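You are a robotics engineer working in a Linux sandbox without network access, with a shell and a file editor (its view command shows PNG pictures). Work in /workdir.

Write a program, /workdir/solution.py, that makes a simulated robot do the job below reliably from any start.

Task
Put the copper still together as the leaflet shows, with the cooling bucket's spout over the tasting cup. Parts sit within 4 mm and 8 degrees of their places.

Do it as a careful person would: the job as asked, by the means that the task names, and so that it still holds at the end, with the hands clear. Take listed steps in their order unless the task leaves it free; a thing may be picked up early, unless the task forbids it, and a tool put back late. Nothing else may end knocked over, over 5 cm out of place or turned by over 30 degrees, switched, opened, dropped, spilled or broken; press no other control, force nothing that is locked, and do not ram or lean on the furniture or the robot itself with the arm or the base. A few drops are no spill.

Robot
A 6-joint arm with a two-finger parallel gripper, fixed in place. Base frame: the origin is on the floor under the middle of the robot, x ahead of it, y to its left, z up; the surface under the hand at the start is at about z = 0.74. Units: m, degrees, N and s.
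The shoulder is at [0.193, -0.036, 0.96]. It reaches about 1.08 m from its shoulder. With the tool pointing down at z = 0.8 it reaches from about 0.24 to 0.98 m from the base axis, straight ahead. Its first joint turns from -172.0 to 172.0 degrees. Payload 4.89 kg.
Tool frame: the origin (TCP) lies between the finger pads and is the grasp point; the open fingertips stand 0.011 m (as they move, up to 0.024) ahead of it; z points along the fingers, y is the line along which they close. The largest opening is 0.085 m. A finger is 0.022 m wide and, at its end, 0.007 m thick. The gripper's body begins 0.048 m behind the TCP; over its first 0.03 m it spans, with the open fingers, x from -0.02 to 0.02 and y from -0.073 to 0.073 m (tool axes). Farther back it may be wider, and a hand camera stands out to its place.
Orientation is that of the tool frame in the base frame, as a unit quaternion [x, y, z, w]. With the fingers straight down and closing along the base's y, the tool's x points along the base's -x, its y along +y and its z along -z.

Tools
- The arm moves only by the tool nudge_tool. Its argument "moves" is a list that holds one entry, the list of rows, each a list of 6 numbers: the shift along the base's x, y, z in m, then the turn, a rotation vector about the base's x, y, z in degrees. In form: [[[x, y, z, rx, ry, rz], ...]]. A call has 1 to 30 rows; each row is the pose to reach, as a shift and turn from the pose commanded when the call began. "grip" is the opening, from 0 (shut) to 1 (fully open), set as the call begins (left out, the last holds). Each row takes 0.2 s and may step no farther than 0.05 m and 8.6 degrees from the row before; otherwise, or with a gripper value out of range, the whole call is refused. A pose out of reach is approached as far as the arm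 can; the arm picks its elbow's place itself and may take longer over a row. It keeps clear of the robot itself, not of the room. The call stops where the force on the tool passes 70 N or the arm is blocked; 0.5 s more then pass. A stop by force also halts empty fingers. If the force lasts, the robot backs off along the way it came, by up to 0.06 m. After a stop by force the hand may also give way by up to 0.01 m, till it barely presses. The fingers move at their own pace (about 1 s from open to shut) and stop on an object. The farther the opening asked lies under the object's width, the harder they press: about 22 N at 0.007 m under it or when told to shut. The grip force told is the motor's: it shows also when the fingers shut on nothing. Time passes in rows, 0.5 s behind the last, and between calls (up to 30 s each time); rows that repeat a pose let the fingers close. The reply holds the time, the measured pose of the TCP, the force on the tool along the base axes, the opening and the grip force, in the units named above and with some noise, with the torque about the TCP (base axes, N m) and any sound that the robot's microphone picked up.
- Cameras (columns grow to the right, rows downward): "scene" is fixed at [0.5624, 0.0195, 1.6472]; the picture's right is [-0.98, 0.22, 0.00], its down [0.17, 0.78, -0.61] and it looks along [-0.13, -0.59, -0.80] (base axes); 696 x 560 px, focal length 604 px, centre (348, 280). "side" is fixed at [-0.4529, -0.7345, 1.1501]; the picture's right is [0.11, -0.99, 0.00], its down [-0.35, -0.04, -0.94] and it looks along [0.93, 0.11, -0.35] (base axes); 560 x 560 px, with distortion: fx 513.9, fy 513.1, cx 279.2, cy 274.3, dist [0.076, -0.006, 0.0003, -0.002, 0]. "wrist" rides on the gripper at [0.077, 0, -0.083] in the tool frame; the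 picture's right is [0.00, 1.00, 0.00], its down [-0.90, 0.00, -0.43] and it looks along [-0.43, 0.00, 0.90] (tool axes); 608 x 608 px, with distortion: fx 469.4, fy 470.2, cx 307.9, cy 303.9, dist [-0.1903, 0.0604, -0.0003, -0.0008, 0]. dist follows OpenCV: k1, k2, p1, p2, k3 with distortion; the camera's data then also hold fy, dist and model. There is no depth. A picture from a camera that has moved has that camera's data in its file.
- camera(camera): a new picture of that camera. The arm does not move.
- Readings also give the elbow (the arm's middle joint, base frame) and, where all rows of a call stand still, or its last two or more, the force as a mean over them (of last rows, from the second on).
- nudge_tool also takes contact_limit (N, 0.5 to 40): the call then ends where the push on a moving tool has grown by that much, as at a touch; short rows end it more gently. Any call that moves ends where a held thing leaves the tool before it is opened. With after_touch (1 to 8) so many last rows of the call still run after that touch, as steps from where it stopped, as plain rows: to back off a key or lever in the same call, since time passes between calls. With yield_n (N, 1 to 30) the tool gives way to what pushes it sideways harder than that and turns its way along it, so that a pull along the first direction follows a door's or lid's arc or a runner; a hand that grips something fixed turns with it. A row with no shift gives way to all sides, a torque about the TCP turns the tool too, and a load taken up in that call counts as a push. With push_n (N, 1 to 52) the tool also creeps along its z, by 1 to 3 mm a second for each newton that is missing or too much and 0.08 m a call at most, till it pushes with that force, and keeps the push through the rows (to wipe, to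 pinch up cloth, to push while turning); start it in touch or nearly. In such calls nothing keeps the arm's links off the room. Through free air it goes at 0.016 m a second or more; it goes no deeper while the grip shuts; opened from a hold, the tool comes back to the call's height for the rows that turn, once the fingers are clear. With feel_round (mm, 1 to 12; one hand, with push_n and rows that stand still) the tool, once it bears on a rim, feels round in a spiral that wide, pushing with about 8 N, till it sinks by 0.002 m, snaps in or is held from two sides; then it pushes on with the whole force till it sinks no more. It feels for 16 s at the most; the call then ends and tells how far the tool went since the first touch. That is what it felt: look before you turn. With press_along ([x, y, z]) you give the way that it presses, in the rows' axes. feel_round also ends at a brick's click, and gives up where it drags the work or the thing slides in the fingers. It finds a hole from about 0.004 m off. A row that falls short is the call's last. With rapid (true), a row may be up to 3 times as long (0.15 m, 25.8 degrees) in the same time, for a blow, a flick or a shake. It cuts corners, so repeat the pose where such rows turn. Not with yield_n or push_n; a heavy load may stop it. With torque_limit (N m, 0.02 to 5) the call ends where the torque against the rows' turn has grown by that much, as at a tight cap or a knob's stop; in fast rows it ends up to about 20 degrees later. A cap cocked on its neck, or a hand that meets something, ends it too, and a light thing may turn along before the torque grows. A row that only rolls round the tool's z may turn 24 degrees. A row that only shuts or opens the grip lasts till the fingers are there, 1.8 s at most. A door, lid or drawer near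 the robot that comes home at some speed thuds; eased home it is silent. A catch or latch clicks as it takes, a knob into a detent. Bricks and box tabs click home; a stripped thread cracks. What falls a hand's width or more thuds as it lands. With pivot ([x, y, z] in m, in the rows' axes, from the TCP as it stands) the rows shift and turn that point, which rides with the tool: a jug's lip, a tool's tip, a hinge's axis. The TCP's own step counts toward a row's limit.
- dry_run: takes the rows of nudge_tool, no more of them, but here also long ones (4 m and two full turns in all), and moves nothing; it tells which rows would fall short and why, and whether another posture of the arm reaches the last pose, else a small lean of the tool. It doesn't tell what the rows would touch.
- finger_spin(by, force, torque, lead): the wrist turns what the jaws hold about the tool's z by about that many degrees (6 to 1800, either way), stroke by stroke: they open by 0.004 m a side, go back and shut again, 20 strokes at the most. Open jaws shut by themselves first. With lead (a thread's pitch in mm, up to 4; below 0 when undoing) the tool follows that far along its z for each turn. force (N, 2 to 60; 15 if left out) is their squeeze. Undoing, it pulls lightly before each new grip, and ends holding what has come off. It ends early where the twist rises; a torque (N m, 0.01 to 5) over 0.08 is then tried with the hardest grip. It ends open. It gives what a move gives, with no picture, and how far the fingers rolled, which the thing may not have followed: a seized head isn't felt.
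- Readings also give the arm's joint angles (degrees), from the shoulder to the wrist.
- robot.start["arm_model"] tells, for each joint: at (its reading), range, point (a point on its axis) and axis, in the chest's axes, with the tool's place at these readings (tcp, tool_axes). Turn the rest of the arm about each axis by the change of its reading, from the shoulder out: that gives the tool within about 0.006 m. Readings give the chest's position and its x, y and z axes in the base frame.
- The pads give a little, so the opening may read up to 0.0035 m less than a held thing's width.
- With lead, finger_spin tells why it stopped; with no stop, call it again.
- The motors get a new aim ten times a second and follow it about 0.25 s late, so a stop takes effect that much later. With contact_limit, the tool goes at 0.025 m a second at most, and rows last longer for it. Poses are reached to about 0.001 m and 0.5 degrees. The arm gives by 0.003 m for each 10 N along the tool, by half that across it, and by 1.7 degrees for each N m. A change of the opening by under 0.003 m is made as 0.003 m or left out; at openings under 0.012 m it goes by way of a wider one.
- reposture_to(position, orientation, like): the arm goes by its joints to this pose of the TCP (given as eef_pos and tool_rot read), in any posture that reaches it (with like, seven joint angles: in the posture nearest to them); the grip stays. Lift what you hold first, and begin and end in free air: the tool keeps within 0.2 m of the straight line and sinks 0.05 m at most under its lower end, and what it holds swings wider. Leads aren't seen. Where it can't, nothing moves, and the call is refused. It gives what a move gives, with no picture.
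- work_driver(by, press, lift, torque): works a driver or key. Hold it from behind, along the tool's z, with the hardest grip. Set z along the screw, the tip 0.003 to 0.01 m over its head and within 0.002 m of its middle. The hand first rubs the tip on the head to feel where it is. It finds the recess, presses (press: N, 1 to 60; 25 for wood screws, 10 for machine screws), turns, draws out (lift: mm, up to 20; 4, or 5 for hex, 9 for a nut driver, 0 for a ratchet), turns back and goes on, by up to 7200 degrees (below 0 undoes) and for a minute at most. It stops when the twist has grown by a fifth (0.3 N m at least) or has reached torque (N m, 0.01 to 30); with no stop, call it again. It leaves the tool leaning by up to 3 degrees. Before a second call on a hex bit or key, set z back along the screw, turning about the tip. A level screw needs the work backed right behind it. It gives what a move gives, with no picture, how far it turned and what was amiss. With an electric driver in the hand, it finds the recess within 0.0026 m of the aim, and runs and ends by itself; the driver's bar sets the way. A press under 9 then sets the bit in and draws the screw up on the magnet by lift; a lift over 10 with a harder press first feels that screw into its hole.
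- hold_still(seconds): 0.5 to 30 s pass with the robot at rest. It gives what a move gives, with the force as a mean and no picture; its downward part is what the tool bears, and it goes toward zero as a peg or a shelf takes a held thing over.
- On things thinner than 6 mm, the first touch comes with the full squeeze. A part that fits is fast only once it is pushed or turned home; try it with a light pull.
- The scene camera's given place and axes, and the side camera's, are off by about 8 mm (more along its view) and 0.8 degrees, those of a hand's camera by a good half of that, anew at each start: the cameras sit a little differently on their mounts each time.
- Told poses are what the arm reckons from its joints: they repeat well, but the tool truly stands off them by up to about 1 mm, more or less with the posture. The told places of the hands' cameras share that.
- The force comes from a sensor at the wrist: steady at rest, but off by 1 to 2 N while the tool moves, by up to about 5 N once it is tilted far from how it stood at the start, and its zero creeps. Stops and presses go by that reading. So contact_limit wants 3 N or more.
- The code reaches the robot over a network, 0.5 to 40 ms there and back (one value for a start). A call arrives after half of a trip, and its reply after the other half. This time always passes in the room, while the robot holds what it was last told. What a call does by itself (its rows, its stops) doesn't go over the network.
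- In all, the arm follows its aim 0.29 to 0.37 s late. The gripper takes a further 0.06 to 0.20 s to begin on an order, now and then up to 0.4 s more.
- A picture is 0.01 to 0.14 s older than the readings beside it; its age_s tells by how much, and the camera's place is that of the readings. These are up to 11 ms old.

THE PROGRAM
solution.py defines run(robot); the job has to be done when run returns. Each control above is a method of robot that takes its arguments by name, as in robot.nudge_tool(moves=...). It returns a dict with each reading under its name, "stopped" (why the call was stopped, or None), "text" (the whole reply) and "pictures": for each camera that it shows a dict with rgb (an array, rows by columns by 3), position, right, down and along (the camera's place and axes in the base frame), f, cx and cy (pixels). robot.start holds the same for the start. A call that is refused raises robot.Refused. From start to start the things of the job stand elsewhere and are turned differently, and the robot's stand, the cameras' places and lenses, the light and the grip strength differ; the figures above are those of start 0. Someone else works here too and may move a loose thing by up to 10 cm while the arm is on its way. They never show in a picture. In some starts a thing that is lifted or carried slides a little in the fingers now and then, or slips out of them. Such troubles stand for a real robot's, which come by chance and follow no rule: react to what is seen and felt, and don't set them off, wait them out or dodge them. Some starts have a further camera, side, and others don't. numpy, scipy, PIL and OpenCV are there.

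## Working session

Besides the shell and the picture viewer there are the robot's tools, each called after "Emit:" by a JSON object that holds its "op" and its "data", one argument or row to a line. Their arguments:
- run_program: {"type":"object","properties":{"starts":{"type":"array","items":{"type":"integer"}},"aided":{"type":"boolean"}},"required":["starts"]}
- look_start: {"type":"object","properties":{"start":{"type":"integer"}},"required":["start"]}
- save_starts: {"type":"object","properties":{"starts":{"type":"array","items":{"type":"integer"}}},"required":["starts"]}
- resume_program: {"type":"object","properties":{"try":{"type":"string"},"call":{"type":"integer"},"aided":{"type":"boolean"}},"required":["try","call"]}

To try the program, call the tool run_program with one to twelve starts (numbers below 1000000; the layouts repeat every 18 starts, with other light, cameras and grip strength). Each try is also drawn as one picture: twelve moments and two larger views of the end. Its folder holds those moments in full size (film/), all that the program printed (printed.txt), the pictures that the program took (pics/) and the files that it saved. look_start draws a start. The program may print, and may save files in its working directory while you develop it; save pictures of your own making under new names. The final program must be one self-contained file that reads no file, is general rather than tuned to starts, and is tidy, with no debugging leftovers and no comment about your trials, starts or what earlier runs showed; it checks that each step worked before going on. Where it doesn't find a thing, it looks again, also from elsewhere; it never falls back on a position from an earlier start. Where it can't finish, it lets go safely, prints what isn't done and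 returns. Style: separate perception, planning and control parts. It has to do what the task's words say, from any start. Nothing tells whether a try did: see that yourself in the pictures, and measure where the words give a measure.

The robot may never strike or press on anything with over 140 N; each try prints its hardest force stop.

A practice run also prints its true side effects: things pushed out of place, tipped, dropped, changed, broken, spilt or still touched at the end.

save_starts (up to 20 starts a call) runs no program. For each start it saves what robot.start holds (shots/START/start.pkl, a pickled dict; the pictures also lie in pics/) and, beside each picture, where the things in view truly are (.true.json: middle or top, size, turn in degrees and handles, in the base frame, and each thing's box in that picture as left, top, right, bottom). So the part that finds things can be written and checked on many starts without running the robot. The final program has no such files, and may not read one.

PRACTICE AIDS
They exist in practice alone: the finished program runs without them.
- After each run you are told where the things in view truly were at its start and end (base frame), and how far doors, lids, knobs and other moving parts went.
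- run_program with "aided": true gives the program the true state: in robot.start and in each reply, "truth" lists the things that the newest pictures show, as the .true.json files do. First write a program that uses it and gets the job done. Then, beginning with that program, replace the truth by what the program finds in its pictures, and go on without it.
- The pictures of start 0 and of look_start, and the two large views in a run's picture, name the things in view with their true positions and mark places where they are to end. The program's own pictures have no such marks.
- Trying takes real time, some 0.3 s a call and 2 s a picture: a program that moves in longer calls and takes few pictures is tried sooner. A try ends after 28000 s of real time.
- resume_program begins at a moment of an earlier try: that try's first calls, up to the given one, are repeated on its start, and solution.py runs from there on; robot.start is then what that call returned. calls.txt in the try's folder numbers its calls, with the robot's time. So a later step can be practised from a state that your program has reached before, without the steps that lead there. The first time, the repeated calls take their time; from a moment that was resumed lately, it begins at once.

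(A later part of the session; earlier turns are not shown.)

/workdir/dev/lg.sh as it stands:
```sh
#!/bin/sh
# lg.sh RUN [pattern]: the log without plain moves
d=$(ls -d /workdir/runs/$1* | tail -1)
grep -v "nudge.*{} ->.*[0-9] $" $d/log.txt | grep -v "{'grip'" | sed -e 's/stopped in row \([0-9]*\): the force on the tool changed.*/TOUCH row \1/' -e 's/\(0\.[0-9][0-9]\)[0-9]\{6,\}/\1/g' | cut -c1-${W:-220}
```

Emit:
{"op": "run_program", "data": {
  "starts": [20,22,15,23,24,25,26,27,28,29],
  "aided": true
}}

```text
start 20: the program ran to its end; ended at 806 s after 354 calls; force stops 0; side effects: none; picture: runs/020_start20/film.png
truly, at the start (base frame, m): still base middle [0.708, -0.306, 0.79], turned -129.0 degrees; spirit burner middle [1.023, -0.256, 0.754], turned 42.0 degrees; wick holder middle [0.352, -0.714, 0.754], turned 131.0 degrees; tasting cup middle [0.509, -0.389, 0.76], turned 141.0 degrees; iron trivet middle [0.532, -0.1, 0.775], turned 100.0 degrees; copper boiler middle [0.795, 0.002, 0.79], turned 169.0 degrees; copper dome middle [0.937, -0.064, 0.778], turned -115.0 degrees; cooling bucket middle [0.47, -0.307, 0.782], turned 129.0 degrees; copper coil middle [0.359, -0.575, 0.792], turned -85.0 degrees; swan neck pipe middle [0.523, -0.611, 0.792], turned -137.0 degrees; thermometer middle [0.429, -0.481, 0.755], turned 113.0 degrees
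truly, at the end (base frame, m): still base middle [0.708, -0.306, 0.79], turned -129.0 degrees; spirit burner middle [0.76, -0.264, 0.774], turned 35.0 degrees; wick holder middle [0.759, -0.264, 0.792], turned 128.0 degrees; tasting cup middle [0.623, -0.34, 0.78], turned 156.0 degrees; iron trivet middle [0.755, -0.264, 0.795], turned 112.0 degrees; copper boiler middle [0.759, -0.263, 0.872], turned 161.0 degrees; copper dome middle [0.76, -0.264, 0.946], turned -121.0 degrees; cooling bucket middle [0.655, -0.366, 0.875], turned -129.0 degrees; copper coil middle [0.667, -0.377, 0.896], turned -40.0 degrees; swan neck pipe middle [0.714, -0.319, 0.975], turned -129.0 degrees; thermometer middle [0.76, -0.263, 1.009], turned 78.0 degrees
truly, parts that move: sixth red game bead slides from 0 (shut) to 228 (open) mm: 0 at the start, 0 to 0 on the way, 0 at the end; fifth cream game bead slides from 0 (shut) to 228 (open) mm: 0 at the start, 0 to 0 on the way, 0 at the end; fifth red game bead slides from 0 (shut) to 228 (open) mm: 0 at the start, 0 to 0 on the way, 0 at the end
The still is assembled.

start 22: the program ran to its end; ended at 885 s after 379 calls; force stops 0; side effects: none; picture: runs/020_start22/film.png
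truly, at the start (base frame, m): still base middle [0.607, -0.113, 0.79], turned 8.0 degrees; spirit burner middle [0.546, 0.053, 0.754], turned -55.0 degrees; wick holder middle [0.624, -0.598, 0.754], turned -65.0 degrees; tasting cup middle [0.644, -0.541, 0.76], turned 117.0 degrees; iron trivet middle [0.835, -0.125, 0.775], turned -81.0 degrees; copper boiler middle [0.894, 0.034, 0.79], turned -123.0 degrees; copper dome middle [0.9, 0.209, 0.778], turned 50.0 degrees; cooling bucket middle [0.684, -0.407, 0.782], turned 165.0 degrees; copper coil middle [0.525, -0.318, 0.792], turned -12.0 degrees; swan neck pipe middle [0.784, -0.415, 0.792], turned -89.0 degrees; thermometer middle [0.694, -0.32, 0.755], turned 70.0 degrees
truly, at the end (base frame, m): still base middle [0.607, -0.113, 0.79], turned 8.0 degrees; spirit burner middle [0.541, -0.11, 0.774], turned -57.0 degrees; wick holder middle [0.541, -0.11, 0.792], turned -62.0 degrees; tasting cup middle [0.694, -0.148, 0.78], turned 99.0 degrees; iron trivet middle [0.545, -0.111, 0.795], turned -112.0 degrees; copper boiler middle [0.542, -0.11, 0.872], turned -119.0 degrees; copper dome middle [0.542, -0.111, 0.946], turned 40.0 degrees; cooling bucket middle [0.687, -0.105, 0.875], turned 9.0 degrees; copper coil middle [0.685, -0.089, 0.896], turned -12.0 degrees; swan neck pipe middle [0.613, -0.1, 0.975], turned 8.0 degrees; thermometer middle [0.542, -0.111, 1.009], turned 94.0 degrees
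truly, parts that move: fifth red game bead slides from 0 (shut) to 228 (open) mm: 0 at the start, 0 to 0 on the way, 0 at the end; fourth red game bead slides from 0 (shut) to 228 (open) mm: 0 at the start, 0 to 0 on the way, 0 at the end; third red game bead slides from 0 (shut) to 228 (open) mm: 0 at the start, 0 to 0 on the way, 0 at the end
Step 2: the tasting cup wasn't there.
The still is assembled.

start 15: the program ran to its end; ended at 759 s after 344 calls; force stops 0; side effects: none; picture: runs/020_start15/film.png
truly, at the start (base frame, m): still base middle [0.521, -0.473, 0.79], turned 137.0 degrees; spirit burner middle [0.634, -0.045, 0.754], turned -57.0 degrees; wick holder middle [0.567, -0.689, 0.754], turned -22.0 degrees; tasting cup middle [0.271, -0.766, 0.76], turned 134.0 degrees; iron trivet middle [0.613, -0.247, 0.775], turned 6.0 degrees; copper boiler middle [0.72, -0.399, 0.79], turned 138.0 degrees; copper dome middle [0.857, -0.31, 0.778], turned 108.0 degrees; cooling bucket middle [0.357, -0.579, 0.782], turned -12.0 degrees; copper coil middle [0.181, -0.534, 0.792], turned -89.0 degrees; swan neck pipe middle [0.463, -0.768, 0.792], turned -139.0 degrees; thermometer middle [0.354, -0.739, 0.755], turned 138.0 degrees
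truly, at the end (base frame, m): still base middle [0.521, -0.473, 0.79], turned 137.0 degrees; spirit burner middle [0.56, -0.526, 0.774], turned -54.0 degrees; wick holder middle [0.56, -0.527, 0.792], turned -36.0 degrees; tasting cup middle [0.495, -0.384, 0.78], turned 80.0 degrees; iron trivet middle [0.559, -0.522, 0.795], turned 17.0 degrees; copper boiler middle [0.562, -0.526, 0.872], turned 133.0 degrees; copper dome middle [0.561, -0.525, 0.946], turned 107.0 degrees; cooling bucket middle [0.465, -0.416, 0.875], turned 137.0 degrees; copper coil middle [0.454, -0.427, 0.896], turned -44.0 degrees; swan neck pipe middle [0.509, -0.477, 0.975], turned 137.0 degrees; thermometer middle [0.561, -0.525, 1.009], turned 153.0 degrees
truly, parts that move: sixth cream game bead slides from 0 (shut) to 228 (open) mm: 0 at the start, 0 to 0 on the way, 0 at the end; sixth red game bead slides from 0 (shut) to 228 (open) mm: 0 at the start, 0 to 0 on the way, 0 at the end; fifth cream game bead slides from 0 (shut) to 228 (open) mm: 0 at the start, 0 to 0 on the way, 0 at the end; fifth red game bead slides from 0 (shut) to 228 (open) mm: 0 at the start, 0 to 0 on the way, 0 at the end
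The still is assembled.

start 23: the program ran to its end; ended at 1213 s after 469 calls; force stops 0; side effects: none; picture: runs/020_start23/film.png
truly, at the start (base frame, m): still base middle [0.607, -0.003, 0.79], turned -168.0 degrees; spirit burner middle [0.701, 0.174, 0.754], turned -99.0 degrees; wick holder middle [0.828, -0.091, 0.754], turned -13.0 degrees; tasting cup middle [0.649, -0.159, 0.76], turned 100.0 degrees; iron trivet middle [0.6, 0.277, 0.775], turned -85.0 degrees; copper boiler middle [0.8, 0.288, 0.79], turned -107.0 degrees; copper dome middle [0.636, 0.5, 0.778], turned 16.0 degrees; cooling bucket middle [0.546, -0.197, 0.782], turned -146.0 degrees; copper coil middle [0.557, -0.345, 0.792], turned -171.0 degrees; swan neck pipe middle [0.785, -0.23, 0.792], turned -82.0 degrees; thermometer middle [0.684, -0.477, 0.755], turned -22.0 degrees
truly, at the end (base frame, m): still base middle [0.607, -0.003, 0.79], turned -168.0 degrees; spirit burner middle [0.674, -0.001, 0.774], turned -104.0 degrees; wick holder middle [0.861, 0.078, 0.754], turned 2.0 degrees; tasting cup middle [0.519, 0.025, 0.78], turned 34.0 degrees; iron trivet middle [0.6, 0.277, 0.775], turned -85.0 degrees; copper boiler middle [0.8, 0.288, 0.79], turned -107.0 degrees; copper dome middle [0.636, 0.5, 0.778], turned 16.0 degrees; cooling bucket middle [0.546, -0.197, 0.782], turned -146.0 degrees; copper coil middle [0.557, -0.345, 0.792], turned -171.0 degrees; swan neck pipe middle [0.785, -0.23, 0.792], turned -82.0 degrees; thermometer middle [0.684, -0.477, 0.755], turned -22.0 degrees
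Stopped: the wick holder didn't go into its seat.
Not in place: wick holder, trivet, boiler, dome, cooling bucket, coil, swan neck, thermometer.

start 24: the program ran to its end; ended at 861 s after 374 calls; force stops 0; side effects: none; picture: runs/020_start24/film.png
truly, at the start (base frame, m): still base middle [0.6, -0.386, 0.79], turned -37.0 degrees; spirit burner middle [0.696, -0.229, 0.754], turned 48.0 degrees; wick holder middle [0.406, -0.917, 0.754], turned 127.0 degrees; tasting cup middle [0.354, -0.444, 0.76], turned 34.0 degrees; iron trivet middle [0.813, -0.324, 0.775], turned -163.0 degrees; copper boiler middle [0.952, -0.515, 0.79], turned 144.0 degrees; copper dome middle [0.872, -0.111, 0.778], turned 27.0 degrees; cooling bucket middle [0.503, -0.534, 0.782], turned 95.0 degrees; copper coil middle [0.342, -0.71, 0.792], turned -111.0 degrees; swan neck pipe middle [0.565, -0.643, 0.792], turned -141.0 degrees; thermometer middle [0.265, -0.742, 0.755], turned 148.0 degrees
truly, at the end (base frame, m): still base middle [0.6, -0.386, 0.79], turned -37.0 degrees; spirit burner middle [0.556, -0.337, 0.774], turned 39.0 degrees; wick holder middle [0.557, -0.337, 0.792], turned 29.0 degrees; tasting cup middle [0.636, -0.471, 0.78], turned -18.0 degrees; iron trivet middle [0.557, -0.341, 0.795], turned -158.0 degrees; copper boiler middle [0.557, -0.338, 0.872], turned 140.0 degrees; copper dome middle [0.556, -0.337, 0.946], turned 25.0 degrees; cooling bucket middle [0.662, -0.437, 0.875], turned -37.0 degrees; copper coil middle [0.671, -0.424, 0.896], turned -126.0 degrees; swan neck pipe middle [0.614, -0.38, 0.975], turned -37.0 degrees; thermometer middle [0.557, -0.337, 1.009], turned -177.0 degrees
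truly, parts that move: sixth red game bead slides from 0 (shut) to 228 (open) mm: 0 at the start, 0 to 0 on the way, 0 at the end; fifth cream game bead slides from 0 (shut) to 228 (open) mm: 0 at the start, 0 to 0 on the way, 0 at the end; fourth cream game bead slides from 0 (shut) to 228 (open) mm: 0 at the start, 0 to 0 on the way, 0 at the end
Step 2: the tasting cup wasn't there.
The still is assembled.

start 25: the program ran to its end; ended at 792 s after 352 calls; force stops 0; side effects: none; picture: runs/020_start25/film.png
truly, at the start (base frame, m): still base middle [0.463, -0.282, 0.79], turned -167.0 degrees; spirit burner middle [0.866, -0.196, 0.754], turned 133.0 degrees; wick holder middle [0.294, -0.816, 0.754], turned -115.0 degrees; tasting cup middle [0.315, -0.601, 0.76], turned 152.0 degrees; iron trivet middle [0.684, -0.162, 0.775], turned -134.0 degrees; copper boiler middle [0.77, -0.447, 0.79], turned -16.0 degrees; copper dome middle [0.647, 0.02, 0.778], turned 67.0 degrees; cooling bucket middle [0.398, -0.531, 0.782], turned -100.0 degrees; copper coil middle [0.23, -0.526, 0.792], turned -115.0 degrees; swan neck pipe middle [0.501, -0.596, 0.792], turned -140.0 degrees; thermometer middle [0.299, -0.497, 0.755], turned 135.0 degrees
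truly, at the end (base frame, m): still base middle [0.463, -0.282, 0.79], turned -167.0 degrees; spirit burner middle [0.529, -0.28, 0.774], turned 137.0 degrees; wick holder middle [0.529, -0.279, 0.792], turned -112.0 degrees; tasting cup middle [0.375, -0.255, 0.78], turned 156.0 degrees; iron trivet middle [0.53, -0.282, 0.795], turned -167.0 degrees; copper boiler middle [0.53, -0.28, 0.872], turned -19.0 degrees; copper dome middle [0.531, -0.279, 0.946], turned 62.0 degrees; cooling bucket middle [0.384, -0.296, 0.875], turned -166.0 degrees; copper coil middle [0.389, -0.311, 0.896], turned -77.0 degrees; swan neck pipe middle [0.46, -0.295, 0.975], turned -167.0 degrees; thermometer middle [0.529, -0.279, 1.009], turned -156.0 degrees
truly, parts that move: third cream game bead slides from 0 (shut) to 228 (open) mm: 0 at the start, 0 to 0 on the way, 0 at the end
The still is assembled.

start 26: the program ran to its end; ended at 778 s after 352 calls; force stops 0; side effects: none; picture: runs/020_start26/film.png
truly, at the start (base frame, m): still base middle [0.786, -0.03, 0.79], turned -5.0 degrees; spirit burner middle [0.916, 0.399, 0.754], turned -60.0 degrees; wick holder middle [0.739, -0.27, 0.754], turned -32.0 degrees; tasting cup middle [0.758, -0.352, 0.76], turned -71.0 degrees; iron trivet middle [0.69, 0.223, 0.775], turned -155.0 degrees; copper boiler middle [0.986, 0.223, 0.79], turned 136.0 degrees; copper dome middle [0.834, 0.372, 0.778], turned 11.0 degrees; cooling bucket middle [0.879, -0.539, 0.782], turned -28.0 degrees; copper coil middle [0.835, -0.302, 0.792], turned -6.0 degrees; swan neck pipe middle [0.931, -0.257, 0.792], turned -94.0 degrees; thermometer middle [0.771, -0.462, 0.755], turned 30.0 degrees
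truly, at the end (base frame, m): still base middle [0.786, -0.03, 0.79], turned -5.0 degrees; spirit burner middle [0.722, -0.012, 0.774], turned -65.0 degrees; wick holder middle [0.722, -0.012, 0.792], turned -37.0 degrees; tasting cup middle [0.861, -0.084, 0.78], turned -159.0 degrees; iron trivet middle [0.725, -0.014, 0.795], turned -125.0 degrees; copper boiler middle [0.722, -0.012, 0.872], turned 118.0 degrees; copper dome middle [0.722, -0.012, 0.946], turned 5.0 degrees; cooling bucket middle [0.865, -0.041, 0.875], turned -5.0 degrees; copper coil middle [0.866, -0.024, 0.896], turned -5.0 degrees; swan neck pipe middle [0.794, -0.018, 0.975], turned -4.0 degrees; thermometer middle [0.723, -0.012, 1.009], turned 51.0 degrees
truly, parts that move: fifth red game bead slides from 0 (shut) to 228 (open) mm: 0 at the start, 0 to 0 on the way, 0 at the end; fourth red game bead slides from 0 (shut) to 228 (open) mm: 0 at the start, 0 to 0 on the way, 0 at the end; third red game bead slides from 0 (shut) to 228 (open) mm: 0 at the start, 0 to 0 on the way, 0 at the end
The still is assembled.

start 27: the program ran to its end; ended at 923 s after 404 calls; force stops 0; side effects: none; picture: runs/020_start27/film.png
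truly, at the start (base frame, m): still base middle [0.602, 0.245, 0.79], turned -155.0 degrees; spirit burner middle [0.757, 0.602, 0.754], turned 4.0 degrees; wick holder middle [0.733, -0.191, 0.766], turned 79.0 degrees; tasting cup middle [0.615, 0.011, 0.76], turned 80.0 degrees; iron trivet middle [0.54, 0.478, 0.775], turned -36.0 degrees; copper boiler middle [0.876, 0.361, 0.79], turned 73.0 degrees; copper dome middle [0.714, 0.468, 0.778], turned 143.0 degrees; cooling bucket middle [0.511, 0.001, 0.782], turned -68.0 degrees; copper coil middle [0.552, -0.213, 0.792], turned 98.0 degrees; swan neck pipe middle [0.729, -0.056, 0.792], turned -100.0 degrees; thermometer middle [0.808, 0.127, 0.755], turned 78.0 degrees; pipe stand middle [0.722, -0.101, 0.769], turned -100.0 degrees
truly, at the end (base frame, m): still base middle [0.602, 0.245, 0.79], turned -155.0 degrees; spirit burner middle [0.666, 0.262, 0.774], turned -4.0 degrees; wick holder middle [0.666, 0.261, 0.792], turned 82.0 degrees; tasting cup middle [0.51, 0.252, 0.78], turned 37.0 degrees; iron trivet middle [0.667, 0.265, 0.795], turned -35.0 degrees; copper boiler middle [0.666, 0.262, 0.872], turned 79.0 degrees; copper dome middle [0.666, 0.261, 0.946], turned 133.0 degrees; cooling bucket middle [0.528, 0.214, 0.875], turned -155.0 degrees; copper coil middle [0.535, 0.199, 0.896], turned 113.0 degrees; swan neck pipe middle [0.6, 0.23, 0.975], turned -155.0 degrees; thermometer middle [0.665, 0.26, 1.009], turned 49.0 degrees
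truly, parts that move: sixth cream game bead slides from 0 (shut) to 228 (open) mm: 0 at the start, 0 to 0 on the way, 0 at the end; sixth red game bead slides from 0 (shut) to 228 (open) mm: 0 at the start, 0 to 0 on the way, 0 at the end; fifth red game bead slides from 0 (shut) to 228 (open) mm: 0 at the start, 0 to 0 on the way, 0 at the end; fifth cream game bead slides from 0 (shut) to 228 (open) mm: 0 at the start, 0 to 0 on the way, 0 at the end
Step 6: stopped in row 9: the held thing left the tool; the commanded pose is now the measured one.
Step 9: the swan neck caught on the rim of its seat.
The still is assembled.

start 28: the program ran to its end; ended at 834 s after 375 calls; force stops 0; side effects: none; picture: runs/020_start28/film.png
truly, at the start (base frame, m): still base middle [0.563, -0.246, 0.79], turned -50.0 degrees; spirit burner middle [0.736, -0.15, 0.754], turned 39.0 degrees; wick holder middle [0.396, -0.792, 0.754], turned 113.0 degrees; tasting cup middle [0.234, -0.693, 0.76], turned 75.0 degrees; iron trivet middle [0.713, -0.422, 0.775], turned 43.0 degrees; copper boiler middle [0.963, -0.129, 0.79], turned -136.0 degrees; copper dome middle [0.826, -0.186, 0.778], turned 159.0 degrees; cooling bucket middle [0.46, -0.457, 0.782], turned -125.0 degrees; copper coil middle [0.243, -0.46, 0.792], turned 69.0 degrees; swan neck pipe middle [0.485, -0.592, 0.792], turned -135.0 degrees; thermometer middle [0.401, -0.506, 0.755], turned -153.0 degrees
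truly, at the end (base frame, m): still base middle [0.563, -0.246, 0.79], turned -50.0 degrees; spirit burner middle [0.53, -0.188, 0.774], turned 39.0 degrees; wick holder middle [0.53, -0.189, 0.792], turned 116.0 degrees; tasting cup middle [0.579, -0.336, 0.78], turned -155.0 degrees; iron trivet middle [0.526, -0.186, 0.795], turned 70.0 degrees; copper boiler middle [0.529, -0.188, 0.872], turned -131.0 degrees; copper dome middle [0.529, -0.188, 0.946], turned 151.0 degrees; cooling bucket middle [0.612, -0.309, 0.875], turned -49.0 degrees; copper coil middle [0.624, -0.299, 0.896], turned 131.0 degrees; swan neck pipe middle [0.576, -0.243, 0.975], turned -49.0 degrees; thermometer middle [0.529, -0.19, 1.009], turned -152.0 degrees
truly, parts that move: sixth cream game bead slides from 0 (shut) to 228 (open) mm: 0 at the start, 0 to 0 on the way, 0 at the end; fifth cream game bead slides from 0 (shut) to 228 (open) mm: 0 at the start, 0 to 0 on the way, 0 at the end; fourth red game bead slides from 0 (shut) to 228 (open) mm: 0 at the start, 0 to 0 on the way, 0 at the end; fourth cream game bead slides from 0 (shut) to 228 (open) mm: 0 at the start, 0 to 0 on the way, 0 at the end
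The still is assembled.

start 29: the program ran to its end; ended at 771 s after 350 calls; force stops 0; side effects: none; picture: runs/020_start29/film.png
truly, at the start (base frame, m): still base middle [0.56, -0.128, 0.79], turned -1.0 degrees; spirit burner middle [0.568, 0.006, 0.754], turned -9.0 degrees; wick holder middle [0.732, -0.527, 0.754], turned -57.0 degrees; tasting cup middle [0.758, -0.262, 0.76], turned 59.0 degrees; iron trivet middle [0.695, 0.067, 0.775], turned -17.0 degrees; copper boiler middle [0.78, -0.085, 0.79], turned -100.0 degrees; copper dome middle [0.931, 0.008, 0.778], turned -67.0 degrees; cooling bucket middle [0.536, -0.579, 0.782], turned -49.0 degrees; copper coil middle [0.578, -0.305, 0.792], turned -163.0 degrees; swan neck pipe middle [0.785, -0.427, 0.792], turned -90.0 degrees; thermometer middle [0.699, -0.458, 0.755], turned 81.0 degrees
truly, at the end (base frame, m): still base middle [0.56, -0.128, 0.79], turned -1.0 degrees; spirit burner middle [0.496, -0.116, 0.774], turned 2.0 degrees; wick holder middle [0.495, -0.116, 0.792], turned -65.0 degrees; tasting cup middle [0.639, -0.175, 0.78], turned 7.0 degrees; iron trivet middle [0.495, -0.112, 0.795], turned 0.0 degrees; copper boiler middle [0.496, -0.115, 0.872], turned -103.0 degrees; copper dome middle [0.495, -0.116, 0.946], turned -68.0 degrees; cooling bucket middle [0.641, -0.132, 0.875], turned 0.0 degrees; copper coil middle [0.64, -0.117, 0.896], turned -164.0 degrees; swan neck pipe middle [0.567, -0.116, 0.975], turned 0.0 degrees; thermometer middle [0.496, -0.115, 1.009], turned 109.0 degrees
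truly, parts that move: sixth cream game bead slides from 0 (shut) to 228 (open) mm: 0 at the start, 0 to 0 on the way, 0 at the end; fifth cream game bead slides from 0 (shut) to 228 (open) mm: 0 at the start, 0 to 0 on the way, 0 at the end; fifth red game bead slides from 0 (shut) to 228 (open) mm: 0 at the start, 0 to 0 on the way, 0 at the end
The still is assembled.
```

```bash
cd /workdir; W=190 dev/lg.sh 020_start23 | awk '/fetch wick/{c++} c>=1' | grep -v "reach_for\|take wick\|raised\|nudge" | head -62
```

```text
[106 t257 c60] fetch wick holder
[106 t257 c70] choose_hold wick holder => wick holder w22 tool (827.3,-90.0,777.0 y-176.8 t180.0) part (827.3,-90.0,740.0 y3.2 t0.0)
[108 t273 c70]    cam 40
[108 t273 c70] follow wick holder  => True 0.86 wick hol (827.6,-89.5,740.0 y3.2 t0.0) err[-0.4, 1.5, 0.5] truth(y-13.0 t0 z[0.74, 0.769])
[111 t278 c70]    cam 41
[111 t278 c70] follow wick holder  => True 0.91 wick hol (827.9,-89.4,740.0 y3.2 t0.0) err[-0.1, 1.6, 0.5] truth(y-13.0 t0 z[0.74, 0.769])
[116 t288 c70]    cam 42
[116 t288 c70] in hand 0.85
[116 t288 c70] look  => hold (0.8,-1.5,34.7 y179.6 t178.2) part (828.5,-89.0,779.2 y3.2 t1.8) err[0.5, 1.5, -0.3] truth(y-12.0 t2 z[0.78, 0.809])
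[116 t288 c70] seat 
[116 t288 c70] seat  => False
[116 t288 c70] set_down 
[116 t288 c79] choose_rest   => part (860.0,80.0,740.0 y0.0 t0.0) tool (860.8,78.5,774.7 y179.6 t178.2)
[120 t304 c79]    cam 43
[120 t304 c79] in hand 0.82
[120 t304 c79] look  => hold (0.6,-1.1,34.7 y179.7 t179.1) part (862.5,80.1,762.1 y0.1 t1.0) err[0.4, 1.8, -0.4] truth(y-14.0 t1 z[0.762, 0.792])
[123 t309 c79] release 
[128 t317 c80]    cam 44
[131 t326 c80]    cam 45
[131 t326 c81] examine wick holder  => True 0.80 wick hol (861.3,79.4,740.0 y-1.3 t0.9) err[0.4, 1.3, 0.5] truth(y-12.0 t0 z[0.74, 0.769])
[131 t326 c81] fetch wick holder
[131 t326 c87] choose_hold wick holder => wick holder w22 tool (861.6,79.0,777.0 y178.7 t179.1) part (861.3,79.4,740.0 y-1.3 t0.9)
[134 t342 c87]    cam 46
[134 t342 c87] follow wick holder  => True 0.86 wick hol (861.0,79.8,740.0 y-1.3 t0.9) err[0.1, 1.6, 0.5] truth(y-12.0 t0 z[0.74, 0.769])
[137 t346 c87]    cam 47
[137 t346 c87] follow wick holder  => True 0.72 wick hol (860.6,79.7,740.0 y-1.3 t0.9) err[-0.3, 1.5, 0.5] truth(y-12.0 t0 z[0.74, 0.769])
[142 t356 c87]    cam 48
[142 t356 c87] in hand 0.80
[142 t356 c87] look  => hold (0.8,-1.9,34.9 y-179.8 t176.6) part (861.8,79.0,779.6 y-1.4 t2.6) err[-0.2, 1.7, -0.9] truth(y-12.0 t2 z[0.78, 0.81])
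[142 t356 c87] seat 
[142 t356 c87] seat  => False
[142 t356 c87] set_down 
[142 t356 c96] choose_rest   => part (860.0,80.0,740.0 y0.0 t0.0) tool (860.8,78.1,774.9 y-179.8 t176.6)
[144 t367 c96]    cam 49
[144 t367 c96] in hand 0.81
[144 t367 c96] look  => hold (0.8,-1.8,35.0 y-179.8 t176.7) part (860.0,80.7,764.4 y0.3 t0.2) err[-0.0, 1.8, -0.1] truth(y-11.0 t0 z[0.765, 0.794])
[147 t372 c96] release 
[152 t381 c97]    cam 50
[155 t390 c97]    cam 51
[155 t390 c98] examine wick holder  => True 0.79 wick hol (861.5,80.5,739.9 y-10.8 t0.9) err[-0.4, 1.3, 0.4] truth(y-11.0 t0 z[0.74, 0.769])
[155 t390 c98] fetch wick holder
[155 t390 c105] choose_hold wick holder => wick holder w22 tool (861.7,79.9,776.9 y169.2 t179.1) part (861.5,80.5,739.9 y-10.8 t0.9)
[158 t406 c105]    cam 52
[158 t406 c105] follow wick holder  => True 0.87 wick hol (861.5,80.7,739.9 y-10.8 t0.9) err[-0.4, 1.5, 0.4] truth(y-11.0 t0 z[0.74, 0.769])
[161 t411 c105]    cam 53
[161 t411 c105] follow wick holder  => True 0.73 wick hol (861.4,80.7,739.9 y-10.8 t0.9) err[-0.5, 1.5, 0.4] truth(y-11.0 t0 z[0.74, 0.769])
[166 t421 c105]    cam 54
[166 t421 c105] in hand 0.79
[166 t421 c105] look  => hold (0.9,-0.9,33.9 y-179.6 t179.5) part (861.8,81.6,780.0 y-10.8 t0.5) err[-0.2, 1.5, -0.5] truth(y-19.0 t0 z[0.78, 0.81])
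[166 t421 c105] seat 
[166 t421 c105] seat  => False
[166 t421 c105] set_down 
[166 t421 c114] choose_rest   => part (860.0,80.0,740.0 y-15.0 t0.0) tool (860.6,78.9,773.9 y165.4 t179.5)
[168 t431 c114]    cam 55
[168 t431 c114] in hand 0.79
[168 t431 c114] look  => hold (0.8,-1.0,34.0 y-179.6 t179.6) part (860.0,79.6,764.5 y-15.0 t0.5) err[0.1, 1.5, -1.0] truth(y-23.0 t0 z[0.765, 0.794])
[171 t436 c114] release 
[176 t445 c114]    cam 56
[179 t454 c114]    cam 57
[179 t454 c115] examine wick holder  => True 0.78 wick hol (861.0,79.7,739.9 y-19.7 t0.9) err[0.1, 1.5, 0.4] truth(y-23.0 t0 z[0.74, 0.769])
[179 t454 c115] fetch wick holder
[179 t454 c122] choose_hold wick holder => wick holder w22 tool (861.2,79.2,776.9 y175.3 t179.1) part (861.0,79.7,739.9 y-19.7 t0.9)
```

```bash
cd /workdir && for s in 22 29; do W=190 dev/lg.sh 020_start$s | grep "^  coil"; W=190 dev/lg.sh 020_start$s | awk '/fetch coil/{c++} /fetch swan/{c=0} c>=1' | grep "coil.*=>\|look  =>"; done
```

```text
  coil (524.0,-317.4,740.0 y9.4 t0.0) err[-1.0, 0.6, 0.6] truth(y-12.0 t0 z[0.74, 0.845])
[280 t651 c92] choose_hold coil => coil w20 tool (524.0,-317.4,845.8 y144.4 t180.0) part (524.0,-317.4,740.0 y9.4 t0.0)
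[283 t660 c93] follow coil  => True 0.77 coil (524.6,-318.1,740.0 y5.7 t0.0) err[-0.4, -0.1, 0.6] truth(y-12.0 t0 z[0.74, 0.845])
[286 t665 c93] follow coil  => True 0.73 coil (524.7,-317.9,740.0 y8.8 t0.0) err[-0.3, 0.1, 0.6] truth(y-12.0 t0 z[0.74, 0.845])
[291 t675 c93] look  => hold (-0.2,0.1,106.4 y135.2 t178.5) part (522.9,-316.4,779.8 y8.3 t1.6) err[-0.4, 0.4, -0.6] truth(y-12.0 t0 z[0.78, 0.885])
[294 t682 c93] look  => hold (-0.2,0.0,106.3 y135.1 t178.7) part (685.0,-88.8,948.8 y8.4 t0.1) err[-1.0, 1.2, 0.5] truth(y-12.0 t1 z[0.948, 1.055])
[296 t683 c94] look  => hold (-0.2,0.0,106.3 y135.5 t178.7) part (685.5,-89.1,947.8 y8.1 t0.1) err[-0.7, 1.0, 0.4] truth(y-12.0 t1 z[0.947, 1.054])
[298 t685 c94] look  => hold (-0.4,0.3,106.6 y134.8 t178.1) part (684.8,-88.4,925.6 y8.7 t0.6) err[-0.6, 1.1, -0.8] truth(y-12.0 t1 z[0.925, 1.032])
[303 t701 c95] look  => hold (-0.7,0.5,106.3 y135.7 t176.7) part (684.7,-87.7,843.8 y7.3 t1.0) err[-0.2, 0.5, -0.6] truth(y-12.0 t0 z[0.844, 0.949])
[310 t717 c96] confirm coil => True coil (686.0,-88.7,844.0 y8.0 t0.0) err[0.0, 0.3, 0.6] truth(y-12.0 t0 z[0.844, 0.949]) seat (684.3,-89.0,844.0 y8.4 t0.0)
  coil (577.5,-303.3,740.0 y86.2 t0.0) err[-0.5, 1.7, 0.7] truth(y-163.0 t0 z[0.74, 0.845])
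[251 t546 c83] choose_hold coil => coil w20 tool (577.5,-303.3,845.8 y146.2 t180.0) part (577.5,-303.3,740.0 y86.2 t0.0)
[254 t556 c84] follow coil  => True 0.80 coil (577.8,-303.7,740.0 y89.8 t0.0) err[-0.2, 1.3, 0.7] truth(y-163.0 t0 z[0.74, 0.845])
[257 t561 c84] follow coil  => True 0.73 coil (577.9,-303.7,740.0 y89.1 t0.0) err[-0.1, 1.3, 0.7] truth(y-163.0 t0 z[0.74, 0.845])
[262 t570 c84] look  => hold (-0.3,0.3,106.1 y59.0 t178.1) part (575.4,-302.9,779.7 y90.2 t1.8) err[-0.3, 0.9, -0.8] truth(y-163.0 t1 z[0.78, 0.886])
[265 t576 c84] look  => hold (-0.3,0.3,106.1 y60.1 t178.1) part (640.3,-115.8,947.8 y88.5 t0.3) err[-0.4, 0.8, -0.6] truth(y-164.0 t1 z[0.948, 1.055])
[267 t578 c84] look  => hold (-0.3,0.3,106.1 y59.7 t178.1) part (640.5,-115.6,948.2 y89.9 t0.3) err[-0.7, 1.2, -1.2] truth(y-163.0 t2 z[0.948, 1.055])
[269 t580 c85] look  => hold (-0.1,0.5,106.4 y59.3 t177.6) part (640.1,-116.1,925.8 y89.8 t0.5) err[-0.3, 0.8, -0.6] truth(y-163.0 t2 z[0.926, 1.033])
[274 t595 c85] look  => hold (-0.3,0.3,106.1 y60.3 t178.3) part (642.0,-116.1,844.1 y88.3 t0.7) err[-1.0, 1.0, -0.3] truth(y-164.0 t2 z[0.844, 0.951])
[281 t611 c86] confirm coil => True coil (640.7,-116.0,844.0 y-3.3 t0.0) err[-0.3, 1.0, 0.7] truth(y-164.0 t0 z[0.844, 0.949]) seat (639.9,-115.2,844.0 y-0.0 t0.0)
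```

```bash
cd /workdir && wc -l src/* && ls runs | tail -20
```

```text
   113 src/a_head.py
   195 src/b_shape.py
   225 src/c_kit.py
   253 src/d_view.py
   239 src/e_find.py
   228 src/e_world.py
   122 src/f_kin.py
   417 src/g_plan.py
    79 src/h_arm.py
   389 src/i_job.py
  2260 total
018_start13
018_start14
019_start15
019_start16
019_start17
019_start18
019_start19
019_start20
019_start21
019_start22
020_start15
020_start20
020_start22
020_start23
020_start24
020_start25
020_start26
020_start27
020_start28
020_start29
```

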